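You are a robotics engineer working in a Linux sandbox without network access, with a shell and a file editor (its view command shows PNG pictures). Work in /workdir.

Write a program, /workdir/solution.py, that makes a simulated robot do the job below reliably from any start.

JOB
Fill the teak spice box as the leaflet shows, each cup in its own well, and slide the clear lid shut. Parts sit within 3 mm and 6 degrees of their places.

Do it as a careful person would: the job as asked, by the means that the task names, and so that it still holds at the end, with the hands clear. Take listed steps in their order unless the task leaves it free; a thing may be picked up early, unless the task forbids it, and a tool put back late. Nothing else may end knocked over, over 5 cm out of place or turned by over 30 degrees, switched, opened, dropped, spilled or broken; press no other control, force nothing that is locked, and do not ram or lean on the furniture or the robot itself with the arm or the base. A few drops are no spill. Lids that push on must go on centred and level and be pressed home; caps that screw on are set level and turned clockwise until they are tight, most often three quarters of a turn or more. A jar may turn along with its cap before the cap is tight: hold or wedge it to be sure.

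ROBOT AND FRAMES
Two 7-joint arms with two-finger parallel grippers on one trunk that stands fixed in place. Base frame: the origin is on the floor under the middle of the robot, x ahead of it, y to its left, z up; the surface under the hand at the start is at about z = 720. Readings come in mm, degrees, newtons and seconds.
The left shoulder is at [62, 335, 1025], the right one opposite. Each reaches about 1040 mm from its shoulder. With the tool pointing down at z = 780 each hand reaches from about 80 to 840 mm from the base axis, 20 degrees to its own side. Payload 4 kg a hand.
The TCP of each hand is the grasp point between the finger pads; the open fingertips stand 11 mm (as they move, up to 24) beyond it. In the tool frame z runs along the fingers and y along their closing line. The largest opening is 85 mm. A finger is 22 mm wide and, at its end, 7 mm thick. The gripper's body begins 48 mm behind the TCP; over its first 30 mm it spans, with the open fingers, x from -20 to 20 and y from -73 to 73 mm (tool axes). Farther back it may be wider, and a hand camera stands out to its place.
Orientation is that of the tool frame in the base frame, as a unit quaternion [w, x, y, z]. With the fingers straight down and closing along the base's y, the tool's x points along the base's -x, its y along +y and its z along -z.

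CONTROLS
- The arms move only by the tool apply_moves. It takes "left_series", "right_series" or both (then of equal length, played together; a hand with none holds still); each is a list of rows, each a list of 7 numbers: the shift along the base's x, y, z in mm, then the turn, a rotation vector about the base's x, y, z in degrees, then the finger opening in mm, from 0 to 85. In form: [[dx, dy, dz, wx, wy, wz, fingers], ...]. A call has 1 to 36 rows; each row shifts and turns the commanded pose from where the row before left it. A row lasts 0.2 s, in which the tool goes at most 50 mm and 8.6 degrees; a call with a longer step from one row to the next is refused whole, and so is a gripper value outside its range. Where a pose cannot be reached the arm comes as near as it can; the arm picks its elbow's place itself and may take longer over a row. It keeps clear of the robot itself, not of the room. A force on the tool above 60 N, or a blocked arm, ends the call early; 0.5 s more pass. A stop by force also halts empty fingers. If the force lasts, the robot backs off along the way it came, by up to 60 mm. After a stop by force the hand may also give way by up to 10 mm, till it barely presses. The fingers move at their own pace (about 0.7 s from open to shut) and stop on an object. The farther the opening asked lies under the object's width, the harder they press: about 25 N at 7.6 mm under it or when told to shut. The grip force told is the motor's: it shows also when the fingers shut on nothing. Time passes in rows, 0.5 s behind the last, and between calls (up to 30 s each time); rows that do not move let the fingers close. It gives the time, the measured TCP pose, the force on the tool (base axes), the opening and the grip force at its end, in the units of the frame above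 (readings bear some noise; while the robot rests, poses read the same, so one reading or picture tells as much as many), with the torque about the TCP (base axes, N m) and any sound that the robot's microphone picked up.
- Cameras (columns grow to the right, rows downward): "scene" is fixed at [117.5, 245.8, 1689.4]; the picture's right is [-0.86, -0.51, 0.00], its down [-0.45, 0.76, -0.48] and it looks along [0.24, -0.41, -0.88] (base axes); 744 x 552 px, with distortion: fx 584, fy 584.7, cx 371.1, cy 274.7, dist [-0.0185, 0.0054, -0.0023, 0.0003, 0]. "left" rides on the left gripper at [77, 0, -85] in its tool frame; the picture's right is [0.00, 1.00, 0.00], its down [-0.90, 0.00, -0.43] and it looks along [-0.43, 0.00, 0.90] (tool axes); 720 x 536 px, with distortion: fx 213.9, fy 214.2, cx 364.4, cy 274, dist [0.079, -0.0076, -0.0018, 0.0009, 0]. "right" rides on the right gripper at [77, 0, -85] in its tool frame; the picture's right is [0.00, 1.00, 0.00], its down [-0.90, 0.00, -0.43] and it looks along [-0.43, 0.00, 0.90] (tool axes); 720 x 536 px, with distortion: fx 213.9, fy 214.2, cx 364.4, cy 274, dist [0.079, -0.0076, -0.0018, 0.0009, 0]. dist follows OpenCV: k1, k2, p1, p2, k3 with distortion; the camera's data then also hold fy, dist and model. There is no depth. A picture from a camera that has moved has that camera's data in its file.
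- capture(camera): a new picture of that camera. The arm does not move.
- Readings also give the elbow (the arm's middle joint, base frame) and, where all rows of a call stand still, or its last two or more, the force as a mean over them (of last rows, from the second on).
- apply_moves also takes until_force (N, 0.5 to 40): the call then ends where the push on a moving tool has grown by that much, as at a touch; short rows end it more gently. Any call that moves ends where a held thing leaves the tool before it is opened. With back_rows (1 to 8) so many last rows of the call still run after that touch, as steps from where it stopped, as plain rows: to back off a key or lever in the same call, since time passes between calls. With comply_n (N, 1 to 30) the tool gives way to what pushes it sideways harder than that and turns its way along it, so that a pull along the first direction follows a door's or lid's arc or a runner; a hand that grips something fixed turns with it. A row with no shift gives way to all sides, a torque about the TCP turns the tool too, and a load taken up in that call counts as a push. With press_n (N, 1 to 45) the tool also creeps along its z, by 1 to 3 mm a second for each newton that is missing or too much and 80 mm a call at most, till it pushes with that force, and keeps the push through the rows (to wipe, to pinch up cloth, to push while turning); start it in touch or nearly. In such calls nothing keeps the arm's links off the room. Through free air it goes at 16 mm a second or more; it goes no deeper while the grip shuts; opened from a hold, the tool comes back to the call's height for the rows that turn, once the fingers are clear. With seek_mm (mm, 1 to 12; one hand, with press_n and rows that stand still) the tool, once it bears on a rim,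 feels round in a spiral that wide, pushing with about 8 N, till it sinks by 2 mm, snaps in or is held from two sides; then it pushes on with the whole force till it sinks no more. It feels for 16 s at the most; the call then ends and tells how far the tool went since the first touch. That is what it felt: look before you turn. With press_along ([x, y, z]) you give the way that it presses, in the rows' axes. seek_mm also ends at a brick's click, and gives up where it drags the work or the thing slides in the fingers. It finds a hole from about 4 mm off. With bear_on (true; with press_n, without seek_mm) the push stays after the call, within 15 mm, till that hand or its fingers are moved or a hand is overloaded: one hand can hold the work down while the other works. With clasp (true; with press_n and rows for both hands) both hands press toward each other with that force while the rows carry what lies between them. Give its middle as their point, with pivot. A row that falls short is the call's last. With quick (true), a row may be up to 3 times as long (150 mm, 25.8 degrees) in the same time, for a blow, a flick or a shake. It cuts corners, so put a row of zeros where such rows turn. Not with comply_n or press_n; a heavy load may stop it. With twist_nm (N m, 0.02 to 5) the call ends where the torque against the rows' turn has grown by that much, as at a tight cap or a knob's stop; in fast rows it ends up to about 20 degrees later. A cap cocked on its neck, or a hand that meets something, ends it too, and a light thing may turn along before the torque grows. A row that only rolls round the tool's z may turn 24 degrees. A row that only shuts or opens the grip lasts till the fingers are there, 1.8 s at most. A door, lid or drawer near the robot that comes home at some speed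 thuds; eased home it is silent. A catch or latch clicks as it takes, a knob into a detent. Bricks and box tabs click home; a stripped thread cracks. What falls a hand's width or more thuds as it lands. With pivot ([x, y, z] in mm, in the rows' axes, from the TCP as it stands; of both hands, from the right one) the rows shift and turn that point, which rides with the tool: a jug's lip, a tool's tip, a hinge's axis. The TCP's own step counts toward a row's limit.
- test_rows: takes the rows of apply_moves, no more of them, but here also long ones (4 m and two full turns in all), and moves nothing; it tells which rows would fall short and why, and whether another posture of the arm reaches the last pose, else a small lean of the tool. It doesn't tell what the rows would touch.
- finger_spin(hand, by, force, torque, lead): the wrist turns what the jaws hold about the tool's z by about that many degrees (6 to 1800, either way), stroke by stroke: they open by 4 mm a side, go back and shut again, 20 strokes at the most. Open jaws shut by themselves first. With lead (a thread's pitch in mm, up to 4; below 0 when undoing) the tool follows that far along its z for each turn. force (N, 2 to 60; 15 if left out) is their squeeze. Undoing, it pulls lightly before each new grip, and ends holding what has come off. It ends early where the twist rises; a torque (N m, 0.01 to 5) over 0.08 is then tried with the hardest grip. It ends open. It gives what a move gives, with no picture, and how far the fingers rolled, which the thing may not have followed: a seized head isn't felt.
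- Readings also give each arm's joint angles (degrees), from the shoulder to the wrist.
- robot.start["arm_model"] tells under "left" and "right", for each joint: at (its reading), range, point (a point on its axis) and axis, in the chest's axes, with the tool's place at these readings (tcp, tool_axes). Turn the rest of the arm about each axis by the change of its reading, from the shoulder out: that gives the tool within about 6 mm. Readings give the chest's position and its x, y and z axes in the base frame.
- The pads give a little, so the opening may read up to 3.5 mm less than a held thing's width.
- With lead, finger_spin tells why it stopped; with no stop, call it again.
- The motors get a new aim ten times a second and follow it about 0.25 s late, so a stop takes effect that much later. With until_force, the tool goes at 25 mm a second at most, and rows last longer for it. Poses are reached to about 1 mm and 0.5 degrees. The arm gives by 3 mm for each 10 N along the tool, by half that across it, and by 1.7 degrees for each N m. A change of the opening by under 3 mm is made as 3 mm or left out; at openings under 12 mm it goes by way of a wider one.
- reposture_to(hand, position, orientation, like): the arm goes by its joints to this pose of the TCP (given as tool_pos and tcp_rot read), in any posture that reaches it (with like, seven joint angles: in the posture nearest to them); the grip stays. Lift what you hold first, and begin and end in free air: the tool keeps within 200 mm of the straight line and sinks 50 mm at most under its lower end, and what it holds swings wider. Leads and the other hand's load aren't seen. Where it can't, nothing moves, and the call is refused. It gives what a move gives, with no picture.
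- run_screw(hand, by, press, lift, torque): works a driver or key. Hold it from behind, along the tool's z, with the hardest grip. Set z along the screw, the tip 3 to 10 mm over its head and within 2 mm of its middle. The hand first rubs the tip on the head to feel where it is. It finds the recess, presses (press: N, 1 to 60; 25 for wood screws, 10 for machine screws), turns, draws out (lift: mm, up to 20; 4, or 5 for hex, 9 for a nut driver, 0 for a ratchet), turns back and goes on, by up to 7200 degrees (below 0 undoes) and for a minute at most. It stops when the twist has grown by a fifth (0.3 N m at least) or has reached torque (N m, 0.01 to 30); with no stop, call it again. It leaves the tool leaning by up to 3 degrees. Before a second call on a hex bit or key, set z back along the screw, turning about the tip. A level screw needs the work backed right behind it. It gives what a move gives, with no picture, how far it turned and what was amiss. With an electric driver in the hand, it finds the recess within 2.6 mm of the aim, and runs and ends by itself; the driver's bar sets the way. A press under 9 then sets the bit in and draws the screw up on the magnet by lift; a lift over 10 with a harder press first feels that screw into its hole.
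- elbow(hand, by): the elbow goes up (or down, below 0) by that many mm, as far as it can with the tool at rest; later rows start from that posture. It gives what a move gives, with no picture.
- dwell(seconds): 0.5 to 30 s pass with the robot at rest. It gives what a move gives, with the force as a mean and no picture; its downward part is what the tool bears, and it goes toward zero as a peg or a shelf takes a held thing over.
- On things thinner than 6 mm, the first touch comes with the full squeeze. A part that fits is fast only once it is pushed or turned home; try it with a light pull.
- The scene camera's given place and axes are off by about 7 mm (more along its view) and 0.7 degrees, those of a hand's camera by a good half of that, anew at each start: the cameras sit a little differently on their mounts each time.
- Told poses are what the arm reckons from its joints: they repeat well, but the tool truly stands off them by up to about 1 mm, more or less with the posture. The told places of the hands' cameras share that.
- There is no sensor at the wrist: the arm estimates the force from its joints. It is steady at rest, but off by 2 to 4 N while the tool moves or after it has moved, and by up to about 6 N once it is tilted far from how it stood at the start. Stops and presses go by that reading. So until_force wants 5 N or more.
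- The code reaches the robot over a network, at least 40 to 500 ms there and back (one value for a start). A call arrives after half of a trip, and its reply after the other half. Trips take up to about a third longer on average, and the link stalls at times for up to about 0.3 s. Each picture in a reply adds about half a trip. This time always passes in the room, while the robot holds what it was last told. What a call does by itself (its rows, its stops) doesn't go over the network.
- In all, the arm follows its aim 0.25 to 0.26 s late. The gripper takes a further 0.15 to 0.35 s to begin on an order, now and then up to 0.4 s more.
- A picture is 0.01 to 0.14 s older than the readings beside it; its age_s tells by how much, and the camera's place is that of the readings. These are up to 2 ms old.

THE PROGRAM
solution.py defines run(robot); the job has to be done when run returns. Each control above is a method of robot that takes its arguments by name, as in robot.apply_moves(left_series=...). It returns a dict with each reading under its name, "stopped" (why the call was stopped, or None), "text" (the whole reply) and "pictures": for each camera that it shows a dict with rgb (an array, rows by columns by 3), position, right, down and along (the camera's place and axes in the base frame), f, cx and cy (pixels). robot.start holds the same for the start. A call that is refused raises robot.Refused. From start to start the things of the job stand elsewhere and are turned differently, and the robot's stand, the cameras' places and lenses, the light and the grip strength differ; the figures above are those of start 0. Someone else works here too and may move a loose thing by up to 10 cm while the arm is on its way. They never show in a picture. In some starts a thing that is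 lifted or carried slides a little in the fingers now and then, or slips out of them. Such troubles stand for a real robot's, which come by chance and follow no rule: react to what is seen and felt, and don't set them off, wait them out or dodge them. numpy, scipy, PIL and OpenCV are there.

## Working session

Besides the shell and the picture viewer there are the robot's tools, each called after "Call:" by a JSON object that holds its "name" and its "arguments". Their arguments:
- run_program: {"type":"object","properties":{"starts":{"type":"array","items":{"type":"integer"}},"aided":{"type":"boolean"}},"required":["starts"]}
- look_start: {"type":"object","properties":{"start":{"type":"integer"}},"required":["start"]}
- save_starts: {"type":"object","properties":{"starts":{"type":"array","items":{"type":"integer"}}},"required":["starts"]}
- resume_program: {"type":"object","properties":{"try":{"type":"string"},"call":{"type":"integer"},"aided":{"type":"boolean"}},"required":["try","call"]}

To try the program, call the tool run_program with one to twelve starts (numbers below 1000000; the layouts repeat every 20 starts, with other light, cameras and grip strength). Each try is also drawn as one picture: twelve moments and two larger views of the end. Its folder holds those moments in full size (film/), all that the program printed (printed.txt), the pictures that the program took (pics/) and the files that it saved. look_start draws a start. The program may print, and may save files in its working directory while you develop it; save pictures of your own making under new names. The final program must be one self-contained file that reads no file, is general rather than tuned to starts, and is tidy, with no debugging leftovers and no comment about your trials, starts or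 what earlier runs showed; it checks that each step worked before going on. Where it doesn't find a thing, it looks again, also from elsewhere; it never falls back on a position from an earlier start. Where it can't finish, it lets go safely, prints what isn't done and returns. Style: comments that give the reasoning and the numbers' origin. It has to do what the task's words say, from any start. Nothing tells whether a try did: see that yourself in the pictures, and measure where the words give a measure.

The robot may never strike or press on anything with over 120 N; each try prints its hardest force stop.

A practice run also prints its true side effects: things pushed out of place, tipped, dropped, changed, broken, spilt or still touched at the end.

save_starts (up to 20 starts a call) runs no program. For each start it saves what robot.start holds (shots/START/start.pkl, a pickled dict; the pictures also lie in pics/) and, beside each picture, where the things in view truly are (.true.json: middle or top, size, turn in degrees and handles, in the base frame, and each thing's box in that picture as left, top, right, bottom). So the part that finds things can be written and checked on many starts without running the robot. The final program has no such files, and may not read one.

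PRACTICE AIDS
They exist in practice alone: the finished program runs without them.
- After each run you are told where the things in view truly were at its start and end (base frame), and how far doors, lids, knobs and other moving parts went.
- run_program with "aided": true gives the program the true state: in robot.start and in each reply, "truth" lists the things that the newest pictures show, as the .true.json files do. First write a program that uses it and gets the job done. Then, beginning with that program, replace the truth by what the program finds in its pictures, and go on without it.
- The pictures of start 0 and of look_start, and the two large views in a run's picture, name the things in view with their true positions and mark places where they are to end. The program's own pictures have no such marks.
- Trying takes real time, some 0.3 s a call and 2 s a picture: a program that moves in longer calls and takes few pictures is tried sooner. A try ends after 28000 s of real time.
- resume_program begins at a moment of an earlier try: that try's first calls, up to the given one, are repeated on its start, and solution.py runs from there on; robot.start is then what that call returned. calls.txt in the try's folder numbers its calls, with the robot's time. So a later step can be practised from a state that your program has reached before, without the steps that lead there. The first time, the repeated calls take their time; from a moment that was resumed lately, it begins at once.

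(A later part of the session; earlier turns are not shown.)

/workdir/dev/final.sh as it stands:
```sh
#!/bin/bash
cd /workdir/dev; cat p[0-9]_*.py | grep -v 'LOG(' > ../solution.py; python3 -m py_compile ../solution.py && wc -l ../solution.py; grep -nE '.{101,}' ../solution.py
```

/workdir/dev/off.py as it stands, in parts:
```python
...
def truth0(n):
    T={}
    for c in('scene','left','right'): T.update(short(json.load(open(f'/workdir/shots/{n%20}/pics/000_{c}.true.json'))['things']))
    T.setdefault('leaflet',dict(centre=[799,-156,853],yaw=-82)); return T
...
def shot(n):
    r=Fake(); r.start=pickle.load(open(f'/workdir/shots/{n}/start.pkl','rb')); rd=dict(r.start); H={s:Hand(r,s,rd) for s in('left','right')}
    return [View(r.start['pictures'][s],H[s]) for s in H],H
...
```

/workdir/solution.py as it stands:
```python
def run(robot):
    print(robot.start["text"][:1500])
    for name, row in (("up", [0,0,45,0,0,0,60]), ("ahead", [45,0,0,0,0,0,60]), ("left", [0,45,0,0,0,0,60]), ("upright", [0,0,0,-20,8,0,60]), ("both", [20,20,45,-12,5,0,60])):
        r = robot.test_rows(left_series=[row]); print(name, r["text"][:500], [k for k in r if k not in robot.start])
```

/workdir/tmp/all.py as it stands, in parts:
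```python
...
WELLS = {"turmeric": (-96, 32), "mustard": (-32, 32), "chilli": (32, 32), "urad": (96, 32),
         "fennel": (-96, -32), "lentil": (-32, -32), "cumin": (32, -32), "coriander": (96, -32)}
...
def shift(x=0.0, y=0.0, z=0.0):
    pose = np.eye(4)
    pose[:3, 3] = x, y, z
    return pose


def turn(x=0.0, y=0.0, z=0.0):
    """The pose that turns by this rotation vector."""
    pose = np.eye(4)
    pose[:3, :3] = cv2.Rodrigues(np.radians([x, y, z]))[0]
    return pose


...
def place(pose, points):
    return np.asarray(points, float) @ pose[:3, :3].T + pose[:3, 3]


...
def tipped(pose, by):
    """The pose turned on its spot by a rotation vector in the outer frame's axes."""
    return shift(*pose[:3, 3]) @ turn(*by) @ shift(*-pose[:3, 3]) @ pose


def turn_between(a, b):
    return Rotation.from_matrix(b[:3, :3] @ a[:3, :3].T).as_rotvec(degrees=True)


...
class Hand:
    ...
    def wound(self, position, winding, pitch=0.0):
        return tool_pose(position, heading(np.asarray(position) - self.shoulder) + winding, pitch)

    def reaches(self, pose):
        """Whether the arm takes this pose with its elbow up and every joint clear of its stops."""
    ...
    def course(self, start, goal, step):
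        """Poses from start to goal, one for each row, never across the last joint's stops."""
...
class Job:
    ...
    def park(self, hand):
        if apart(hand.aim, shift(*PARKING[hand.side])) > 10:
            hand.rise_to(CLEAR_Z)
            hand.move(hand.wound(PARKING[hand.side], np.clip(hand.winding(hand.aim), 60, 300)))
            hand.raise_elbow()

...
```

```bash
cd /workdir/dev; ./final.sh; cat p3_scene.py
```

```text
1823 ../solution.py
# ---------------------------------------------------------------------------- room to move

def block(pose, low, high, is_round=False):
    """A solid between two corners in the pose's frame: a cuboid, or the upright drum in it."""
    low, high = np.array(low, float), np.array(high, float)
    return pose @ shift(*(low + high) / 2), (high - low)[is_round:] / 2, is_round


def drum(pose, radius, low, high):
    return block(pose, (-radius, -radius, low), (radius, radius, high), True)


def gap(points, solids, enough=100.0):
    """The least distance from the points to the solids, up to enough; below 0 inside one."""
    least, low, high = enough, points.min(0), points.max(0)
    for pose, half, is_round in solids:
        middle = pose[:3, 3]
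        if norm(np.clip(middle, low, high) - middle) - norm(half) < least:
            x, y, z = abs(pose[:3, :3].T @ (points - middle).T)
            over = np.array([np.hypot(x, y), z] if is_round else [x, y, z]) - half[:, None]
            distances = norm(np.maximum(over, 0), axis=0) + np.minimum(over.max(0), 0)
            least = min(least, distances.min())
    return least


def swept(points, poses):
    return np.vstack([place(pose, points) for pose in poses])


def hand_points(opening):
    """The gripper, its camera, the wrist and the housing on it, as points in the tool frame."""
    camera = prism([(-23, -72), (23, -72), (23, -118), (-23, -118)], 27) + [82, 0, 0]
    housing = prism([(-52, -140), (52, -140), (52, -190), (-52, -190)], 25)[::2] + [65, 0, 0]
    wrist = [circle(0, 0, z, 48, 16)[:, :3] for z in range(-100, -360, -40)]
    return np.vstack([*gripper_parts(opening), camera, housing, *wrist])


CUP_POINTS = np.vstack([circle(0, 0, z, CUP_R, 20) for z in (0, -CUP_HIGH / 2, -CUP_HIGH)])[:, :3]
LID_POINTS = np.vstack([rectangle(LID_X * k, LID_Y * k, 0) for k in (1, 0.7, 0.35)])[:, :3]
BOX_POINTS = np.vstack([rectangle(BOX_X, BOX_Y, z) for z in range(4, 61, 8)])[:, :3]

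# The robot's own deck and the columns that its arms and its mast stand on.
ROBOT_SOLIDS = [block(shift(), (-200, -450, 0), (160, 450, 745)),
                *(drum(shift(x, y), 60, 0, 1200) for x, y in ((62, 335), (62, -335), (-60, 0)))]


# ---------------------------------------------------------------------------- what is where

WORK_AREA = (170, 740, -760, 460)  # the part of the table that the arms reach
SEEN = 0.36  # a thing's edges agree with its model by 0.45 to 0.7, chance ones by under 0.3

SPICE_POINTS = np.vstack([circle(0, 0, -2.5, radius, 16)[:, :3] for radius in (5, 10, 14)])


def colour_of(tones):
    """From several views' tones to the three measures of COLOURS; the median drops glare."""
    red, green, blue = np.median(tones, axis=0)
    return np.array([(red + green + blue) / 3, red - green, green - blue])


def spice_gaps(colour):
    """How far the colour is from each spice's.

    Light and shade move a colour by about 1 on this scale; two spices differ by 3 or more.
    """
    known = np.array([*COLOURS.values()])
    return norm((colour - known) / ([0.15, 0.04, 0.04] + 0.15 * abs(known)), axis=1)


class Scene:
    """Where the things were last seen."""

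    def __init__(self):
        self.board = self.leaflet = self.box = self.lid = None
        self.cups = {}    # the loose cups
        self.filled = []  # the wells that hold their cups
        self.first_views, self.first_cups = [], []  # how things looked before any could fall
        self.laid = None  # how a hand has just laid over a cup that was upside down

    def well(self, name):
        """The pose of a cup that stands on the floor of its well."""
        return self.box @ shift(*WELLS[name], FLOOR_Z + CUP_HIGH)

    def waiting(self):
        """The cups that are not yet in their wells, in the leaflet's order."""
        return [name for name in WELLS if name not in self.filled]

    def off_board(self, position):
        """How far beyond the board's edge a place is."""
        return max(abs(place(inv(self.board), position))[:2] - [BOARD_X, BOARD_Y])

    def ground(self, position):
        return TABLE_Z if self.off_board(position) > 0 else BOARD_Z

    def solids(self, *without):
        parts = {
            "robot": ROBOT_SOLIDS,
            "ground": [block(shift(), (160, -1500, 0), (1500, 1500, TABLE_Z)),
                       block(self.board, (-BOARD_X, -BOARD_Y, -50), (BOARD_X, BOARD_Y, 0))],
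            "sticks": [block(self.board, (x - 4, -58, 0), (x + 4, 58, 8)) for x in STICKS_X],
            "leaflet": [block(self.leaflet @ LEAFLET_FACE, (-LEAFLET_X - 5, -5, -200),
                              (LEAFLET_X + 5, 200, LEAFLET_HIGH + 5))],
            "box": [block(self.box, *corners) for corners in BOX_BLOCKS]}
        if self.lid is not None:
            parts["lid"] = [block(self.lid, (-LID_X, -LID_Y, 0), (LID_X, LID_Y, LID_THICK)),
                            block(self.lid, (-KNOB_X, -KNOB_Y, 0), (KNOB_X, KNOB_Y, KNOB_TOP))]
        for name, cup in [*self.cups.items(), *((name, self.well(name)) for name in self.filled)]:
            parts[name] = [drum(cup, CUP_R, -CUP_HIGH, 0)]
        return [solid for name in parts if name not in without for solid in parts[name]]

    def find_box(self, views):
        model = box_edges(self.filled)
        guesses = sweep(views, model, BOARD_Z, WORK_AREA, 4, np.arange(0, 360, 2.5))
        box, score = best_of(views, model, guesses, (3, 3, 0, 0, 0, 1.5))
        if score < SEEN - 0.1:  # the walls hide a good part of the inner edges
            raise Setback("the box is not to be seen")
        self.box = max((box, box @ turn(z=180)),
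                       key=lambda pose: score_of(views, BOX_ENDS, pose))

    def refit_box(self, views, held_cup=None, least=0.45):
        """Measure the box again where it stood. It shows over half of its edges in sight, so it
        has gone from there if less than the least share of them is found."""
        rims = [(*WELLS[name], FLOOR_Z + CUP_HIGH) for name in self.filled]
        if held_cup is not None:
            rims.append((inv(self.box) @ held_cup)[:3, 3])
        model, blocks = box_edges(self.filled), box_blocks(rims)
        before = shift(*self.box[:2, 3], BOARD_Z) @ turn(z=yaw_of(self.box))
        guesses = before, search(views, model, before, (4, 4, 0, 0, 0, 1.5))[0]
        fits = [fit(views, model, guess, (5, 5, 0.3, 0, 0, 2), blocks) for guess in guesses]
        shares = [support(views, model, box, blocks) for box in fits]
        LOG('box support', shares, (inv(before) @ fits[np.argmax(shares)])[:3, 3], yaw_of(inv(before) @ fits[np.argmax(shares)]))
        if max(shares) < least:
            raise Setback("the box is not where it was")
        self.box = fits[np.argmax(shares)]

    def find_board(self, views):
        # It lies across the table, with its sticks at the right, where the lid is.
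        guesses = sweep(views, BOARD_EDGES, BOARD_Z, WORK_AREA, 5, np.arange(-135, -45, 1.0), 3)
        board, score = best_of(views, BOARD_EDGES, guesses, (6, 3, 0, 0, 0, 0.5))
        LOG('board', score)
        if score < SEEN / 2:  # the box and the cups hide a good part of its border
            raise Setback("the board is not to be seen")
        self.board = fit(views, BOARD_EDGES, board, (5, 5, 0, 0, 0, 1))

    def find_leaflet(self, views):
        # It stands behind the work and faces the robot.
        guesses = sweep(views, LEAFLET_FOOT, TABLE_Z, (520, 900, -600, 300), 4,
                        np.arange(-135, -45, 1.5), 10)
        leaflet, score = best_of(views, LEAFLET_EDGES, guesses, (30, 3, 0, 0, 0, 1))
        LOG('leaflet', score)
        if score > SEEN + 0.05:  # the board's far edge passes for its foot with up to 0.39
            self.leaflet = leaflet
        elif self.leaflet is None:
            raise Setback("the leaflet is not to be seen")

    def find_lid(self, views):
        """Unless it is in its groove, it lies on the sticks, often with one end down on the table.
        A dropped one may also lie on the box, or lean on it."""
        self.lid = self.lid_in_groove(views)
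        flat, leaning = (5, 5, 5, 3, 3, 2), (8, 8, 10, 15, 10, 3)
        for height, spread in (5, flat), (BOX_TOP, flat), (BOX_TOP / 2, leaning):
            if self.lid is not None:
                break
            guesses = sweep(views, LID_FRAME, BOARD_Z + height, WORK_AREA, 4,
                            np.arange(0, 180, 2.5), 6)
            ends = [search(views, LID_EDGES, guess, spread) for guess in guesses]
            # The box's own edges look much like the lid's frame, so the knob has to show as well.
            scores = [min(score, score_of(views, knob_edges, lid) + 0.1) for lid, score in ends]
            LOG('lid', height, sorted(scores)[::-1][:4], ends[np.argmax(scores)][0][:3, 3])
            if max(scores) > SEEN - 0.05:
                self.lid = ends[np.argmax(scores)][0]

    def lid_in_groove(self, views):
        """There its frame merges with the box's edges, so the knob has to tell its exact place."""
        run = [self.box @ shift(x, 0, SHELF_Z) for x in np.arange(0, LID_AT_LIPS, 2)]
        guess = max(run, key=lambda lid: sum(score_of(views, model, lid)
                                             for model in (knob_edges, LID_EDGES)))
        lid = fit(views, knob_edges, guess, (2, 0.5, 0.7, 0, 0, 0), reaches=(3, 2, 2))
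        LOG('groove', support(views, knob_edges, lid), (inv(self.box) @ lid)[:3, 3])
        # A knob shows over 0.7 of its edges; other edges make up under 0.4 of one.
        return lid if support(views, knob_edges, lid) > 0.5 else None

    def refit_lid(self, views, guess, spread=(3, 3, 3, 2, 2, 1)):
        lid, score = search(views, LID_EDGES, guess, spread)
        lid = fit(views, LID_EDGES, lid, spread)
        LOG('lid refit', score, support(views, LID_EDGES, lid), (inv(guess) @ lid)[:3, 3], turn_between(guess, lid))
        if score < SEEN:
            raise Setback("the lid is not where it should be")
        return lid

    def lid_travel(self):
        """How far the lid has yet to go in its groove; None if it is not in there."""
        if self.lid is None:
            return None
        lid = inv(self.box) @ self.lid
        x, y, z = lid[:3, 3]
        in_line = abs(y) < 4 and abs(z - SHELF_Z) < 5 and abs(wrapped(yaw_of(lid), 180)) < 4
        return x - LID_SHUT if in_line and -5 < x < LID_AT_LIPS else None

    def is_shut(self):
        return self.lid_travel() is not None and self.lid_travel() < 2

    def white(self, view):
        """The tone of the board's face in this view: the lighter half of what shows there."""
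        spots = np.mgrid[-395:400:10, -95:100:10, 0:1].reshape(3, -1).T
        pixels = view.project(place(self.board, spots))
        eye, spots = place(inv(self.box), view.eye), place(inv(self.box) @ self.board, spots)
        tones = sample(view.tone, pixels)
        tones = tones[view.shows(pixels) & ~behind_blocks(spots + 3 * UP, eye, BOX_BLOCKS)]
        if len(tones) < 40:
            return None
        return np.median(tones[tones[:, 2] >= np.median(tones[:, 2])], axis=0)

    def colour_in(self, views, cup):
        """The colour of what shows in the cup, against the board; infinite if no view shows it."""
        tones = []
        for view in self.views_onto(views, cup):
            spice, white = view.tone_at(place(cup, SPICE_POINTS)), self.white(view)
            steep = angle(cup[:3, 2], view.eye - cup[:3, 3]) < 65
            if steep and spice is not None and white is not None:
                tones.append(spice - white)
        return colour_of(tones) if tones else np.full(3, np.inf)

    def name_cups(self, views, cups):
        """Deal the spices out among the cups, each once. The surest cups come first."""
        gaps = [spice_gaps(self.colour_in(views, cup)) for cup in cups]
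        gaps = np.reshape(gaps, (-1, len(COLOURS)))
        surplus = np.arange(len(cups))[:, None] >= len(COLOURS)
        pairs = list(zip(*linear_sum_assignment(np.minimum(gaps + 1.5 * surplus, 4))))
        LOG('colours', len(cups), {list(COLOURS)[j][:3]: round(float(gaps[i, j]), 1) for i, j in pairs})
        return {list(COLOURS)[j]: cups[i] for i, j in pairs if gaps[i, j] < 4}

    def views_onto(self, views, pose):
        """The views that look steeply enough onto a place to tell what is there."""
        position = pose[:3, 3]
        local = place(inv(self.box), [position])
        return [view for view in views
                if angle(UP, view.eye - position) < 55 and view.shows(view.project(position))
                and not behind_blocks(local, place(inv(self.box), view.eye), BOX_BLOCKS[1:])[0]]

    def could_be_cup(self, cup, others):
        """Wells and the leaflet's printed cups have round edges too, but no room for a body."""
        solids = [block(self.box, (-BOX_X, -BOX_Y, -50), (BOX_X, BOX_Y, FLOOR_Z)),
                  *self.solids("box", "lid", *WELLS)]
        return (all(norm(middle_of(cup) - middle_of(other)) > 30 for other in others)
                and gap(place(cup, CUP_POINTS), solids, 0) > -9)

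    def in_well(self, name, cup):
        """A cup that has not gone in stands 12 mm higher, or 5 mm and cocked by 22 degrees."""
        x, y, z = (inv(self.well(name)) @ cup)[:3, 3]
        return np.hypot(x, y) < 3.5 and abs(z) < 4 and angle(UP, cup[:3, 2]) < 8

    def shows_filled(self, views, name):
        """Whether a rim shows where that of a seated cup belongs, and no cocked one fits better."""
        well = self.well(name)
        views = self.views_onto(views, well)
        if not views:
            return False
        rim = CUP_LIP if name == "urad" else CUP_RIM  # no inner edge shows against a white spice
        cup, level = search(views, rim, well, (1.5, 1.5, 0.5, 0, 0, 0), (2, 1, 1, 1), 80)
        cocked = search(views, rim, well @ shift(z=5), (4, 4, 3, 15, 15, 0))[1]
        LOG('seated?', name, len(views), level, cocked, (inv(well) @ cup)[:3, 3])
        return level > max(SEEN, cocked - 0.13) and self.in_well(name, cup)

    def over_box(self, pose):
        return all(abs((inv(self.box) @ pose)[:2, 3]) < [BOX_X, BOX_Y])

    def refit_cup(self, views, cup, doubt):
        """Pictures tell a cup's place well, but its height and lean only to 5 mm and 10 degrees.

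        So it is taken to rest on the table or the board wherever that fits. It is then level,
        unless it has its foot on the board's edge, which tips it by 11 to 28 degrees.
        """
        middle = middle_of(cup)
        lean = wrapped(angle(UP, cup[:3, 2]), 90)
        height_doubt, lean_doubt = 1, 2
        if not self.over_box(cup):
            if abs(lean) < (7 if 0 < self.off_board(middle) < 30 else 14):
                cup, lean_doubt = tipped(cup, -lean * turn(z=heading(cup[:3, 2]))[:3, 1]), 0
            points = place(cup, CUP_POINTS)
            lowest = points[points[:, 2].argmin()]
            off_board = self.off_board(lowest if lean_doubt else middle)
            grounds = [TABLE_Z] * int(off_board > -4) + [BOARD_Z] * int(off_board < 4)
            sink = min(np.subtract(grounds, lowest[2]), key=abs)
            if abs(sink) < 7:
                cup, height_doubt = shift(z=sink) @ cup, 0
        # Search in a frame with a vertical z; a lying cup's direction is then its yaw.
        upright = shift(*cup[:3, 3])
        posture = inv(upright) @ cup
        spread = doubt, doubt, height_doubt, lean_doubt, lean_doubt, doubt * (abs(cup[2, 2]) < 0.7)
        return search(views, cup_edges, upright, spread, posture=posture)[0]

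    def standing_cups(self, views):
        """Cups in the wells, and cups standing on the table, the board, the tray or seated ones."""
        cups = [self.well(name) for name in WELLS if self.shows_filled(views, name)]
        ends = []
        for z in TABLE_Z, BOARD_Z, BOARD_Z + TRAY_Z - 3, BOARD_Z + FLOOR_Z + CUP_HIGH:
            for guess in sweep(views, CUP_RIM, z + CUP_HIGH, WORK_AREA, 2, count=24):
                near = self.views_onto(views, guess)
                known = cups + [cup for cup, score in ends if score > SEEN + 0.1]
                if len(near) > 1 and all(apart(guess, cup) > 12 for cup in known):
                    ends.append(search(near, cup_edges, guess, (4, 4, 4, 12, 12, 0)))
        for cup, score in sorted(ends, key=BY_SCORE, reverse=True):
            if score > SEEN and cup[2, 2] > 0.7 and self.could_be_cup(cup, cups):
                LOG('cup', score, place(cup, [0, 0, -18]), angle(UP, cup[:3, 2]))
                cups.append(cup)
        return cups

    def as_fallen(self, views, cup):
        """The true pose of a cup that only seems to stand; None if it does stand.

        A lying one can pass for a leaning one, but then the lying model fits about as well, which
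        it misses by 0.14 or more if the cup stands. One that is upside down has the same outline.
        """
        colour = self.colour_in(views, cup)
        gap_to_spice, spice = min(zip(spice_gaps(colour), COLOURS))
        untouched = not self.first_cups or any(apart(cup, first) < 5 for first in self.first_cups)
        near = self.views_onto(views, cup)
        if untouched or spice not in DULL or any(self.in_well(name, cup) for name in self.filled):
            return None
        lying, score = lying_at(near, shift(*middle_of(cup) + UP * CUP_HIGH / 2), 30)
        LOG('lying?', score, max(score_of(near, model, cup) for model in (cup_edges, CUP_RIM)), (inv(self.box) @ cup)[:3, 3])
        standing = max(score_of(near, model, cup) for model in (cup_edges, CUP_RIM))
        if score > standing - np.interp(angle(UP, cup[:3, 2]), (15, 30), (0.05, 0.12)):
            return lying
        if colour[1:].sum() > 0.25:  # an underside is grey: its red leads its blue by under 0.2
            return None
        mouth, underside = (
            np.mean([search([view], model, cup, (1.5, 1.5, 1, 0, 0, 0), (2, 1, 0, 0), 60)[1]
                     for view in near]) for model in (mouth_edges, underside_edges))
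        LOG('underside?', spice, gap_to_spice, underside - mouth)
        # On an underside its own model leads by 0.05 to 0.2; a poor colour counts as well.
        return cup @ UPSIDE_DOWN if underside - mouth + 0.06 * gap_to_spice > 0.1 else None

    def lying_cups(self, views, others):
        """Wherever a cup might be lying, on the table or in the box."""
        for z in np.array([TABLE_Z + 2, BOARD_Z + FLOOR_Z + 5]) + CUP_HIGH:
            for spot in sweep(views, LYING_CUP, z, WORK_AREA, 2.5, np.arange(0, 180, 15), 50):
                near = self.views_onto(views, spot)
                if len(near) > 1 and self.could_be_cup(spot @ ON_ITS_SIDE, others):
                    yield lying_at(near, spot, 90)[0]

    def novelty(self, views, cup):
        """The steel mirrors what is round it, so a fallen cup's edges are no stronger than chance
        ones. But it rests on something, shows both ends and sides, and was not there at first."""
        now, before = (self.views_onto(these, shift(*middle_of(cup) + 15 * UP))
                       for these in (views, self.first_views))
        rests = self.over_box(cup) or gap(place(cup, CUP_POINTS), self.solids(*WELLS)) < 7
        has_sides = cup[2, 2] < -0.85 or score_of(now, cup_sides, cup) > 0.3
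        if len(now) < 2 or not rests or not has_sides:
            return 0.0
        was_taken = any(norm(middle_of(cup) - middle_of(first)) < 35 for first in self.first_cups)
        at_first = 0.15 if was_taken else np.clip(score_of(before, cup_edges, cup), 0, 0.25)
        return score_of(now, cup_edges, cup) - at_first

    def unlike_underside(self, views, cup):
        """How little the end that this pose takes for a lying cup's mouth looks like a mirror.

        An underside shows the ground before it and gets under 2, a spice mostly over 3. An end
        that no view shows is put between the two.
        """
        foot = shift(*cup[:2, 3], place(cup, CUP_POINTS)[:, 2].min()) @ turn(z=heading(cup[:3, 2]))
        before = place(foot, np.mgrid[10:31:5, -20:21:5, 0:1].reshape(3, -1).T)
        tones = []
        for view in self.views_onto(views, cup):
            end, ground = view.tone_at(place(cup, 0.7 * SPICE_POINTS)), view.tone_at(before)
            faces = angle(cup[:3, 2], view.eye - cup[:3, 3]) < 80
            if faces and end is not None and ground is not None:
                tones.append(end - ground)
        return norm((colour_of(tones) - MIRRORED) / (0.15, 0.04, 0.06)) if tones else 2.5

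    def right_way_round(self, views, cup):
        """A lying cup has much the same outline either way, so the ends have to tell its mouth.
        If they mislead, it gets stood upside down; how it is then laid over leaves no doubt."""
        if abs(cup[2, 2]) > 0.7:
            return cup
        ways = cup, cup @ UPSIDE_DOWN
        if self.laid is not None and apart(cup, self.laid) < 80:
            for way in ways:
                if angle(way[:3, 2], self.laid[:3, 2]) < 45:
                    return way
        LOG('ends', [self.unlike_underside(views, way) for way in ways])
        return max(ways, key=lambda way: self.unlike_underside(views, way))

    def find_cups(self, views):
        """A fallen cup hides its spice; it goes by a missing one's name till it stands again."""
        cups = [(cup, self.as_fallen(views, cup)) for cup in self.standing_cups(views)]
        found = self.name_cups(views, [cup for cup, fallen in cups if fallen is None])
        missing = [name for name in WELLS if name not in found]
        if missing and self.first_cups:
            fallen = [fallen for _, fallen in cups if fallen is not None]
            fallen += self.lying_cups(views, found.values())
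            ends = [(cup, self.novelty(views, cup)) for cup in fallen]
            for cup, score in sorted(ends, key=BY_SCORE, reverse=True):
                if score > 0.12: LOG('fallen', score, middle_of(cup), cup[:3, 2])
                if missing and score > SEEN / 2 and self.could_be_cup(cup, found.values()):
                    cup = self.right_way_round(views, cup)
                    found[missing.pop(0)] = self.refit_cup(self.views_onto(views, cup), cup, 2)
        self.filled = [name for name, cup in found.items() if self.in_well(name, cup)]
        self.cups = {name: cup for name, cup in found.items() if name not in self.filled}
        if not self.first_cups:
            self.first_views, self.first_cups = views, list(found.values())
```

```bash
cd /workdir/dev; ls; cat off.py; cat t48.py; cat pics.py; ls ../; ls ../runs 2>/dev/null | tail -30
```

```text
bak026
c1.py
calls.py
check.py
crop.py
e1.py
e2.py
e3.py
e4.py
e5.py
e6.py
ed.py
ends.py
final.sh
gather.py
held.py
ly.py
m1.py
m2.py
m3.py
mk.sh
off.py
p1_core.py
p2_vision.py
p3_scene.py
p4_hand.py
p5_plan.py
p6_job.py
pics.py
rec.py
replay.py
t1.py
t10.py
t11.py
t12.py
t13.py
t14.py
t15.py
t16.py
t17.py
t18.py
t19.py
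t2.py
t20.py
t21.py
t22.py
t23.py
t24.py
t25.py
t26.py
t27.py
t28.py
t29.py
t3.py
t30.py
t31.py
t32.py
t33.py
t34.py
t35.py
t36.py
t37.py
t38.py
t39.py
t4.py
t40.py
t41.py
t42.py
t43.py
t44.py
t45.py
t46.py
t47.py
t48.py
t5.py
t50.py
t51.py
t52.py
t53.py
t54.py
t55.py
t56.py
t57.py
t58.py
t59.py
t6.py
t7.py
t8.py
t9.py
view.py
vis0.py
x1.py
x2.py
x3.py
x4.py
x5.py
x_drop.py
x_lid.py
x_pitch.py
x_sab.py
x_unw.py
x_unw2.py
xlib.py
import pickle,glob,json,os,sys,time
import numpy as np, cv2
np.set_printoptions(suppress=True,precision=2,linewidth=170)
src=''.join(open(f).read() for f in sorted(glob.glob('/workdir/dev/p[0-9]_*.py')))
open('/workdir/tmp/all.py','w').write(src)
exec(compile(src,'/workdir/tmp/all.py','exec'))
def unpack(o):
    o=dict(o)
    if o.get('pictures'): o['pictures']={c:{**p,'rgb':cv2.imdecode(p['rgb'],1)} for c,p in o['pictures'].items()}
    return o
def rec(d):
    log=[]
    for i in range(len(glob.glob(d+'/rec*.pkl'))): log+=pickle.load(open(f'{d}/rec{i}.pkl','rb'))
    return log
def short(tr): return {t['name'].split()[0] if 'cup' in t['name'] else t['name'].split()[-1]:t for t in tr}
def truth0(n):
    T={}
    for c in('scene','left','right'): T.update(short(json.load(open(f'/workdir/shots/{n%20}/pics/000_{c}.true.json'))['things']))
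    T.setdefault('leaflet',dict(centre=[799,-156,853],yaw=-82)); return T
class Fake: pass
def views(d):
    log=rec(d); r=Fake(); r.start=unpack(log[0][2]); rd=dict(r.start); H={s:Hand(r,s,rd) for s in('left','right')}
    V=[View(r.start['pictures'][s],H[s]) for s in H]
    for v in V: v.truth=short(r.start.get('truth',[])); v.call=0
    for i,(n,k,o) in enumerate(log[1:],1):
        if n=='capture':
            v=View(unpack(o)['pictures'][k['camera']],H[k['camera']]); v.truth=short(o.get('truth',[])); v.call=i; V.append(v)
        else: rd.update(o)
    return V,H
def shot(n):
    r=Fake(); r.start=pickle.load(open(f'/workdir/shots/{n}/start.pkl','rb')); rd=dict(r.start); H={s:Hand(r,s,rd) for s in('left','right')}
    return [View(r.start['pictures'][s],H[s]) for s in H],H
def num(d): return int(d.split('start')[-1].split('_')[0].strip('/'))
def draw(v,pts=(),box=None,sc=1,mask=False,g=1):
    im=((v.rgb[...,::-1]/255.)**g*255).astype(np.uint8).copy(); x0=y0=0
    if mask: im[cv2.morphologyEx(v.clear,cv2.MORPH_GRADIENT,np.ones((2,2),np.uint8))>0]=(0,255,0)
    if box is not None:
        x0,y0,w,h=[int(b) for b in box]; im=cv2.warpAffine(im,np.float32([[1,0,-x0],[0,1,-y0]]),(w,h))
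    im=cv2.resize(im,None,fx=sc,fy=sc,interpolation=cv2.INTER_CUBIC if sc>1 else cv2.INTER_AREA)
    for P,c in zip(pts,[(0,255,0),(255,0,255),(255,255,0),(0,255,255),(255,0,0)]*9):
        for u in (v.project(P).reshape(-1,2)-[x0,y0]+.5)*sc-.5: cv2.circle(im,(int(round(u[0])),int(round(u[1]))),1,c,-1)
    return np.ascontiguousarray(im[::-1,::-1])
def sheet(ims,nc,out='/workdir/tmp/v.png',labels=None):
    ims=[i.copy() for i in ims]
    for i,l in zip(ims,labels or []): cv2.putText(i,str(l),(3,12),0,.42,(0,255,255))
    while len(ims)%nc: ims.append(ims[0]*0)
    cv2.imwrite(out,np.vstack([np.hstack(ims[i:i+nc]) for i in range(0,len(ims),nc)]))

def cal(d):
    V,H=views(d); T=truth0(num(d))
    box=shift(*T['box']['centre'][:2],728.6)@turn(z=T['box']['yaw'])
    for s in('left','right'):
        vs=[v for v in V[:8] if v.hand is H[s]]
        calibrate(H[s],vs); b=calibrate(H[s],vs,box)
    for v in V: v.remount()
    return V,H,T,b
RUNS=sorted(glob.glob('/workdir/runs/007_*'))

exec(open('/workdir/dev/rec.py').read().split('_R = []')[0]); _R=[]; _LOGF=sys.stdout
def some(d,calls):
    """views at these call numbers, calibrated as in the run"""
    d=glob.glob('/workdir/runs/'+d+'*')[-1] if not d.startswith('/') else d
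    log=rec(d); r=Fake(); r.start=unpack(log[0][2]); rd=dict(r.start); H={s:Hand(r,s,rd) for s in('left','right')}; V={}; first=[]
    for i,(n,k,o) in enumerate(log[1:],1):
        if n=='capture':
            if i in calls or len(first)<6:
                v=View(unpack(o)['pictures'][k['camera']],H[k['camera']]); v.truth=short(o.get('truth',[])); v.call=i
                if i in calls: V[i]=v
                if len(first)<6:
                    first.append(v)
                    if len(first)==6:
                        f=d+'/mount.pkl'
                        if not os.path.exists(f):
                            T=truth0(num(d)); box=shift(*T['box']['centre'][:2],728.6)@turn(z=T['box']['yaw'])
                            for h in H.values(): vs=[w for w in first if w.hand is h]; calibrate(h,vs); calibrate(h,vs,box)
                            pickle.dump({s:H[s].mount_error for s in H},open(f,'wb'))
                        for s,m in pickle.load(open(f,'rb')).items(): H[s].mount_error=m
                        for w in first: w.remount()
        else: rd.update(o)
    return [V[i] for i in calls]
def logged(d,word):
    d=glob.glob('/workdir/runs/'+d+'*')[-1] if not d.startswith('/') else d
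    return [(int(l[1:l.index(']')]),l.strip()) for l in open(d+'/log.txt') if word in l]
from off import *
V,H=shot(5); h=H['right']; print(h.upper_arm,h.forearm,h.wrist_back,h.shoulder,h.stops)
def info(h,pose):
    wrist, upper, fore = h.wrist(pose), h.upper_arm, h.forearm
    cosine = (fore ** 2 + wrist @ wrist - upper ** 2) / (2 * fore * norm(wrist))
    forearm = turn(z=heading(wrist)) @ turn(y=angle(UP, wrist) + np.degrees(np.arccos(cosine))); tool = inv(forearm) @ pose
    return np.round([norm(wrist[:2]),norm(wrist),heading(tool[:3, 2]), angle(UP, tool[:3, 2]), heading(tool[2]),h.winding(pose),angle(UP,-pose[:3,2])]),h.reaches(pose)
if __name__=='__main__':
  for d in sorted(glob.glob('/workdir/runs/019_*')+glob.glob('/workdir/runs/02[01]_*')+glob.glob('/workdir/runs/013_*'),key=lambda d:num(d)%20):
    L=logged(d,'lid refit')
    if not L: continue
    c=L[0][0]; log=pickle.load(open(f'{d}/rec{c//100}.pkl','rb'))+(pickle.load(open(f'{d}/rec{c//100+1}.pkl','rb')) if os.path.exists(f'{d}/rec{c//100+1}.pkl') else [])
    o=[o for n,k,o in log[c%100:] if n!='capture' and o['right_opening']<20][0]
    w,x,y,z=o['right_tcp_rot']; P=shift(*o['right_tool_pos']); P[:3,:3]=Rotation.from_quat([x,y,z,w]).as_matrix()
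    print(num(d)%20,P[:3,3].round(),*info(h,P),np.round(o['right_joint angles']))
# views from a try's saved pictures alone (no recording needed)
from off import *
import off
class Pics:
    def __init__(s,run):
        s.d=glob.glob('/workdir/runs/'+run+'*')[-1]; n=num(s.d)
        r=Fake(); r.start=pickle.load(open(f'/workdir/shots/{n}/start.pkl','rb')); s.rd=dict(r.start)
        s.H={c:Hand(r,c,s.rd) for c in('left','right')}
        s.mount={c:inv(s.H[c].pose)@View(r.start['pictures'][c],s.H[c]).told for c in s.H}
        fs=[f for f in glob.glob(s.d+'/pics/*.json') if 'true' not in f]
        s.files={int(os.path.basename(f).split('_')[0]):f for f in fs if not os.path.basename(f).startswith('000')}
        s.ids=sorted(s.files); s.meta={i:json.load(open(s.files[i])) for i in s.ids}
        s.side={i:'left' if 'left' in os.path.basename(s.files[i]) else 'right' for i in s.ids}
        s.surveys=[]; k=0
        while k+10<=len(s.ids):
            g=s.ids[k:k+10]
            if [s.side[i][0] for i in g]==list('llllrrrrrr') and all(s.meta[i]['position'][2]>1000 for i in g): s.surveys.append(g); k+=10
            else: k+=1
    def view(s,i,opening=85.):
        c=s.side[i]; p=dict(s.meta[i]); p['rgb']=cv2.imread(s.files[i][:-5]+'.png')[...,::-1].copy()
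        told=shift(*p['position']); told[:3,:3]=Rotation.from_matrix(np.column_stack([p[n] for n in('right','down','along')])).as_matrix()
        tool=told@inv(s.mount[c]); x,y,z,w=Rotation.from_matrix(tool[:3,:3]).as_quat()
        s.rd.update({c+'_tool_pos':tool[:3,3],c+'_tcp_rot':[w,x,y,z],c+'_opening':opening})
        v=View(p,s.H[c]); v.call=i; return v
    def first(s):
        sc=Scene(); V=[s.view(i) for i in s.surveys[0]]
        own={h:[v for v in V if v.hand is h] for h in s.H.values()}
        for h in own: calibrate(h,own[h])
        sc.find_box(V)
        for h in own: calibrate(h,own[h],sc.box)
        sc.refit_box(V); sc.find_board(V); sc.find_leaflet(V); sc.find_lid(V); sc.find_cups(V); s.scene=sc; return sc
    def again(s,k):
        sc=s.scene; V=[s.view(i) for i in s.surveys[k]]
        sc.find_box(V); sc.refit_box(V); sc.find_cups(V); return V
__pycache__
dev
pics
runs
shots
solution.py
start0
tmp
025_start207
025_start208
025_start209
025_start210
025_start225
025_start226
026_start211
026_start212
026_start213
026_start214
026_start215
026_start216
026_start217
028_start208
029_start213
030_start213
031_start301
031_start304
031_start308
031_start311
031_start313
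031_start319
032_start218
032_start219
032_start220
032_start221
032_start222
032_start223
032_start224
034_start222
```

```bash
cd /workdir/dev; cat ../runs/034_start222/printed.txt | head -60; cat ../runs/032_start222/printed.txt | head -20; sed -n 275,295p ../runs/032_start222/calls.txt; cat > t60.py <<'EOF'
from off import *
for n in range(20):
    T=truth0(n); V,H=shot(n)
    cups=np.array([T[k]['centre'][:2] for k in WELLS if k in T])
    box=shift(*T['box']['centre'][:2],728.6)@turn(z=T['box']['yaw'])
    wells=place(box,[(*w,0) for w in WELLS.values()])[:,:2]
    P=np.vstack([cups,wells])
    print(n,len(cups),'x',P[:,0].min().round(),P[:,0].max().round(),'y',P[:,1].min().round(),P[:,1].max().round(),'dL',norm(P-H['left'].shoulder[:2],axis=1).min().round(),'dR',norm(P-H['right'].shoulder[:2],axis=1).min().round(), H['left'].shoulder, H['right'].shoulder)
print(H['left'].upper_arm,H['left'].forearm,H['left'].wrist_back)
EOF
python3 t60.py
```

```text
time_s: 648.6
left_tool_pos: [261.5, -191.5, 855.9]
left_tcp_rot: [-0.27, 0.713, -0.64, -0.095]
left_ft_force: [1.3, -0.8, -2.5]
left_mean force: [1.43, -0.74, -2.54]
left_moment: [-0.07, -0.02, 0.24]
left_opening: 63.2
left_grasp_force: 0.1
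left_joint angles: [75.4, 67.5, -11.8, 36.7, 27.7, 105.5, 1.5]
left_elbow: [163.0, -44.0, 1187.0]
right_tool_pos: [420.1, -580.3, 999.6]
right_tcp_rot: [-0.001, 0.98, -0.197, 0.001]
right_ft_force: [0.3, 0.1, 1.0]
right_mean force: [0.28, 0.02, 0.93]
right_moment: [-0.02, 0.06, 0.1]
right_opening: 85.1
right_grasp_force: 0.1
right_joint angles: [-13.4, 21.2, 30.6, 91.6, -11.5, 70.3, 23.5]
right_elbow: [208.9, -372.1, 1416.0]
left joints allow a turn about the tool's z of: [180.0, -190.0]
chest position: [-0.1, -0.0, 1024.8]
chest axes: [[1.0, 0.0, 0.0], [0.0, 1.0, 0.0], [0.0, 0.0, 1.0]]
up left hand would fall short: row 1 (row 1: the arm would meet the other arm; short by 45.0 mm and 0.0 degrees; no clear posture reaches the last pose from here; it does with the tool turned by [-14.0, -1.0, -4.0] degrees about the base axes) ['left hand would fall short']
ahead every row is in reach ['every row is in reach']
left every row is in reach ['every row is in reach']
upright every row is in reach ['every row is in reach']
both every row is in reach ['every row is in reach']
Setback: the right hand did not arrive: stopped in row 4 (right hand): the held thing left the tool; the commanded pose is now the measured one. Looking again.
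Setback: the right hand did not arrive: stopped in row 5 (right hand): the held thing left the tool; the commanded pose is now the measured one. Looking again.
Setback: the right hand did not arrive: stopped in row 19 (right hand): the held thing left the tool; the commanded pose is now the measured one. Looking again.
Setback: the left hand has no free way. Looking again.
Setback: the left hand fell short. Looking again.
Setback: the left hand fell short. Looking again.
Setback: the left hand fell short. Looking again.
Setback: the left hand fell short. Looking again.
Setback: the left hand fell short. Looking again.
Setback: the left hand fell short. Looking again.
Setback: the left hand fell short. Looking again.
Setback: the left hand fell short. Looking again.
Setback: the left hand fell short. Looking again.
Setback: the left hand fell short. Looking again.
Setback: the left hand fell short. Looking again.
Setback: the left hand fell short. Looking again.
Setback: the left hand fell short. Looking again.
Setback: the left hand fell short. Looking again.
Setback: the left hand fell short. Looking again.
Setback: the left hand fell short. Looking again.
275 630.6 s apply_moves
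276 632.3 s apply_moves
277 633.4 s apply_moves
278 634.4 s apply_moves
279 635.5 s apply_moves
280 637.8 s apply_moves
281 639.1 s apply_moves
282 640.5 s apply_moves
283 642.4 s apply_moves
284 643.7 s apply_moves
285 645.6 s apply_moves
286 646.8 s apply_moves
287 647.7 s apply_moves
288 648.6 s apply_moves
289 649.9 s apply_moves
290 650.9 s apply_moves
291 651.8 s apply_moves
292 652.9 s apply_moves
293 653.8 s apply_moves
294 654.8 s apply_moves
295 656.1 s apply_moves
0 8 x 265.0 580.0 y -368.0 94.0 dL 333.0 dR 252.0 [  61.8  335.1 1024.7] [  56.5 -334.1 1024.7]
1 8 x 304.0 607.0 y -257.0 145.0 dL 339.0 dR 261.0 [  58.3  335.2 1024.7] [  57.2 -334.4 1024.7]
2 8 x 310.0 623.0 y -268.0 201.0 dL 284.0 dR 322.0 [  59.5  335.5 1024.8] [  56.3 -333.9 1024.8]
3 8 x 268.0 608.0 y -257.0 230.0 dL 249.0 dR 355.0 [  58.1  335.1 1024.7] [  57.5 -334.8 1024.7]
4 8 x 270.0 593.0 y -329.0 88.0 dL 373.0 dR 250.0 [  60.8  335.3 1024.8] [  61.9 -335.1 1024.8]
5 8 x 272.0 570.0 y -187.0 257.0 dL 261.0 dR 335.0 [  59.1  335.2 1024.8] [  57.7 -335.  1024.8]
6 8 x 221.0 528.0 y -304.0 180.0 dL 342.0 dR 265.0 [  62.   335.  1024.8] [  61.7 -335.1 1024.8]
7 8 x 259.0 553.0 y -212.0 249.0 dL 284.0 dR 350.0 [  58.4  335.1 1024.9] [  60.4 -335.4 1024.9]
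8 8 x 257.0 597.0 y -302.0 156.0 dL 334.0 dR 302.0 [  61.5  335.  1024.8] [  56.3 -334.1 1024.8]
9 8 x 284.0 610.0 y -231.0 258.0 dL 273.0 dR 389.0 [  59.   335.4 1024.8] [  59.9 -335.3 1024.8]
10 8 x 298.0 620.0 y -278.0 193.0 dL 291.0 dR 295.0 [  59.7  335.4 1024.8] [  58.  -334.9 1024.8]
11 8 x 267.0 588.0 y -208.0 227.0 dL 236.0 dR 358.0 [  56.4  333.9 1024.8] [  58.5 -335.1 1024.8]
12 8 x 334.0 568.0 y -287.0 198.0 dL 313.0 dR 315.0 [  58.9  335.3 1024.9] [  59.1 -335.3 1024.9]
13 8 x 313.0 631.0 y -229.0 168.0 dL 391.0 dR 309.0 [  59.   335.2 1024.7] [  57.4 -334.9 1024.7]
14 8 x 256.0 539.0 y -246.0 222.0 dL 323.0 dR 279.0 [  56.7  334.3 1024.9] [  57.5 -335.  1024.9]
15 8 x 259.0 525.0 y -230.0 239.0 dL 257.0 dR 362.0 [  56.5  334.1 1024.6] [  59.8 -335.3 1024.6]
16 8 x 269.0 573.0 y -235.0 255.0 dL 254.0 dR 325.0 [  59.1  335.3 1025. ] [  59.8 -335.4 1025. ]
17 8 x 294.0 605.0 y -179.0 183.0 dL 302.0 dR 360.0 [  57.3  334.5 1025. ] [  58.5 -335.2 1025. ]
18 8 x 327.0 604.0 y -130.0 296.0 dL 330.0 dR 377.0 [  57.1  334.5 1024.7] [  61.1 -335.4 1024.7]
19 8 x 273.0 588.0 y -252.0 243.0 dL 314.0 dR 332.0 [  58.8  335.2 1024.7] [  58.4 -335.1 1024.7]
420.80775895888615 314.39506993590084 309.5002100160838
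```

```bash
cd /workdir/dev; cat ends.py; python3 ends.py 032
```

```text
# ends.py RUNPREFIX: the last picture that each try took itself, tiled
import sys,glob,cv2,numpy as np,os
tiles=[]
for d in sorted(glob.glob(f'/workdir/runs/{sys.argv[1]}_*')):
    im=cv2.imread(sorted(glob.glob(d+'/film/*.png'))[-1])
    im=cv2.resize(im,(560,416),interpolation=cv2.INTER_AREA)
    cv2.putText(im,os.path.basename(d),(5,20),0,0.6,(0,255,255),2)
    tiles.append(im)
while len(tiles)%3: tiles.append(0*tiles[0])
cv2.imwrite('/workdir/tmp/ends.png',np.vstack([np.hstack(tiles[i:i+3]) for i in range(0,len(tiles),3)]))
```

View /workdir/tmp/ends.png

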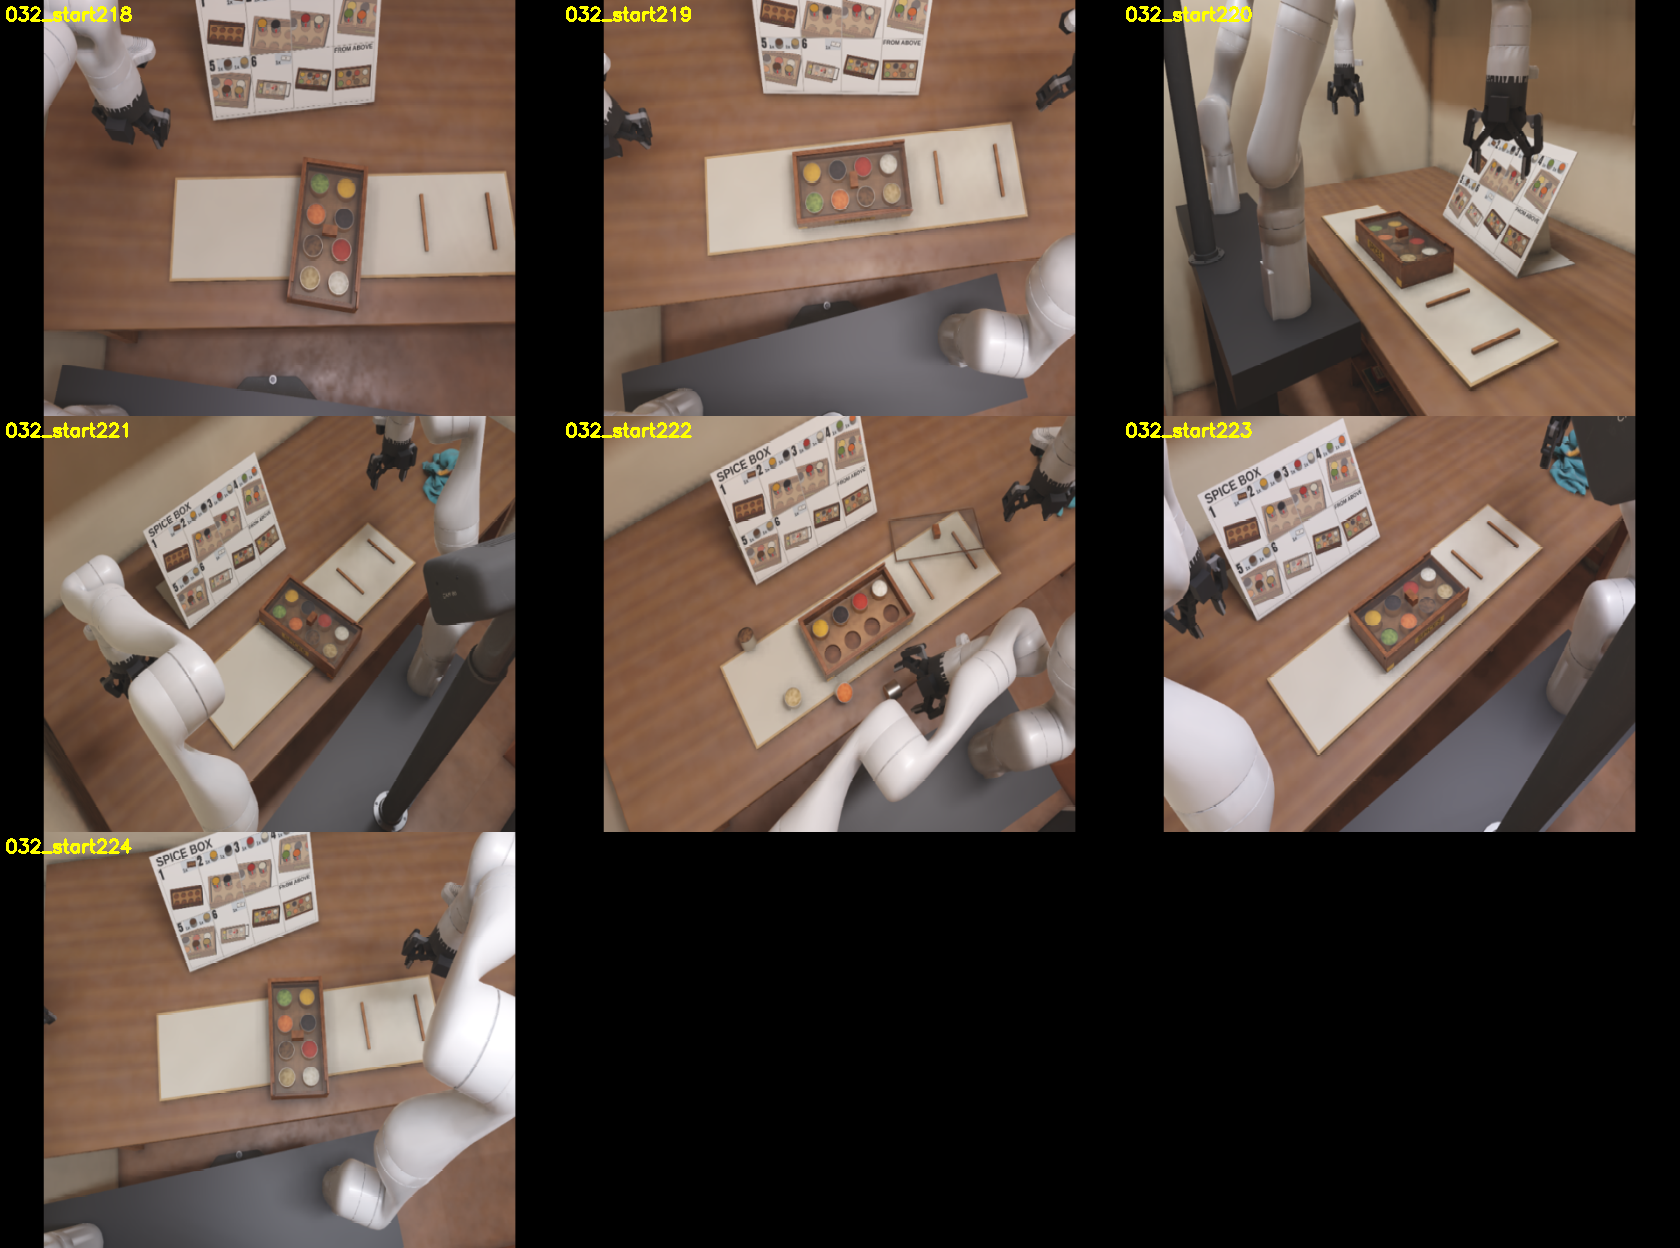

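```bash
cd /workdir/dev; cat mk.sh; cat > x_near.py <<'EOF'

def run(robot):
    import pickle
    job = Job(robot)
    for h in job.hands:
        job.park(h)
    print({k: v for k, v in job.hand.readings.items() if 'elbow' in k})
    rng = np.random.default_rng(0)
    out = []
    for hand in job.hands:
        other = job.left if hand is job.right else job.right
        s = 1 if hand is job.right else -1
        n = 0
        while n < 220:
            pos = (rng.uniform(200, 480), s * rng.uniform(0, 330), rng.uniform(760, 1000))
            lean = rng.uniform(0, 55); az = rng.uniform(0, 2 * np.pi)
            pose = tipped(hand.wound(pos, rng.uniform(40, 320)), (lean * np.cos(az), lean * np.sin(az), 0))
            w = pose[:3, 3] - hand.wrist_back * pose[:3, 2]
            if not hand.reaches(pose) or norm((w - other.shoulder)[:2]) > 380:
                continue
            n += 1
            way = [hand.aim] + hand.course(hand.aim, pose, 45)
            way = [way[int(round(i))] for i in np.linspace(0, len(way) - 1, 5)]
            rows = [[*map(float, (*(b - a)[:3, 3], *turn_between(a, b), 60))] for a, b in zip(way, way[1:])]
            r = robot.test_rows(**{hand.side + '_series': rows})
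            out.append((hand.side, pose, r['text'], np.array(hand.readings[other.side + '_elbow']), other.pose))
    pickle.dump(out, open('near.pkl', 'wb'))
EOF
./mk.sh x_near.py; tail -5 ../solution.py
```

```text
#!/bin/bash
cd /workdir/dev; cat p[0-9]_*.py rec.py "$@" > ../solution.py; python3 -m py_compile ../solution.py && wc -l ../solution.py
1914 ../solution.py
            way = [way[int(round(i))] for i in np.linspace(0, len(way) - 1, 5)]
            rows = [[*map(float, (*(b - a)[:3, 3], *turn_between(a, b), 60))] for a, b in zip(way, way[1:])]
            r = robot.test_rows(**{hand.side + '_series': rows})
            out.append((hand.side, pose, r['text'], np.array(hand.readings[other.side + '_elbow']), other.pose))
    pickle.dump(out, open('near.pkl', 'wb'))
```

Call:
{"name": "run_program", "arguments": {"starts": [0], "aided": true}}

```text
start 0: the program ran to its end; ended at 37 s after 443 calls; force stops 0; side effects: none; picture: runs/035_start0/film.png
truly, at the start (base frame, mm): teak spice box middle [398.0, -269.0, 759.0], turned -96.0 degrees; turmeric cup middle [265.0, -192.0, 738.0], turned -154.0 degrees; mustard cup middle [364.0, 64.0, 747.0], turned 5.0 degrees; chilli cup middle [425.0, 2.0, 747.0], turned -96.0 degrees; urad cup middle [580.0, -120.0, 738.0], turned 60.0 degrees; fennel cup middle [289.0, 91.0, 738.0], turned -129.0 degrees; lentil cup middle [270.0, -32.0, 738.0], turned -105.0 degrees; cumin cup middle [496.0, -5.0, 747.0], turned -96.0 degrees; coriander cup middle [456.0, 94.0, 747.0], turned -149.0 degrees; clear sliding lid middle [405.0, -573.0, 749.0], turned 27.0 degrees; spice box board middle [395.0, -304.0, 728.0], turned -96.0 degrees; spice box leaflet middle [729.0, -337.0,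 853.0], turned -104.0 degrees
truly, at the end (base frame, mm): teak spice box middle [398.0, -269.0, 759.0], turned -96.0 degrees; turmeric cup middle [265.0, -192.0, 738.0], turned -154.0 degrees; mustard cup middle [364.0, 64.0, 747.0], turned 5.0 degrees; chilli cup middle [425.0, 2.0, 747.0], turned -96.0 degrees; urad cup middle [580.0, -120.0, 738.0], turned 60.0 degrees; fennel cup middle [289.0, 91.0, 738.0], turned -129.0 degrees; lentil cup middle [270.0, -32.0, 738.0], turned -105.0 degrees; cumin cup middle [496.0, -5.0, 747.0], turned -96.0 degrees; coriander cup middle [456.0, 94.0, 747.0], turned -149.0 degrees; clear sliding lid middle [405.0, -573.0, 749.0], turned 27.0 degrees; spice box board middle [395.0, -304.0, 728.0], turned -96.0 degrees; spice box leaflet middle [729.0, -337.0, 853.0], turned -104.0 degrees
{'left_elbow': [225.9, 330.0, 1412.1], 'right_elbow': [141.0, -478.1, 1410.2]}
```

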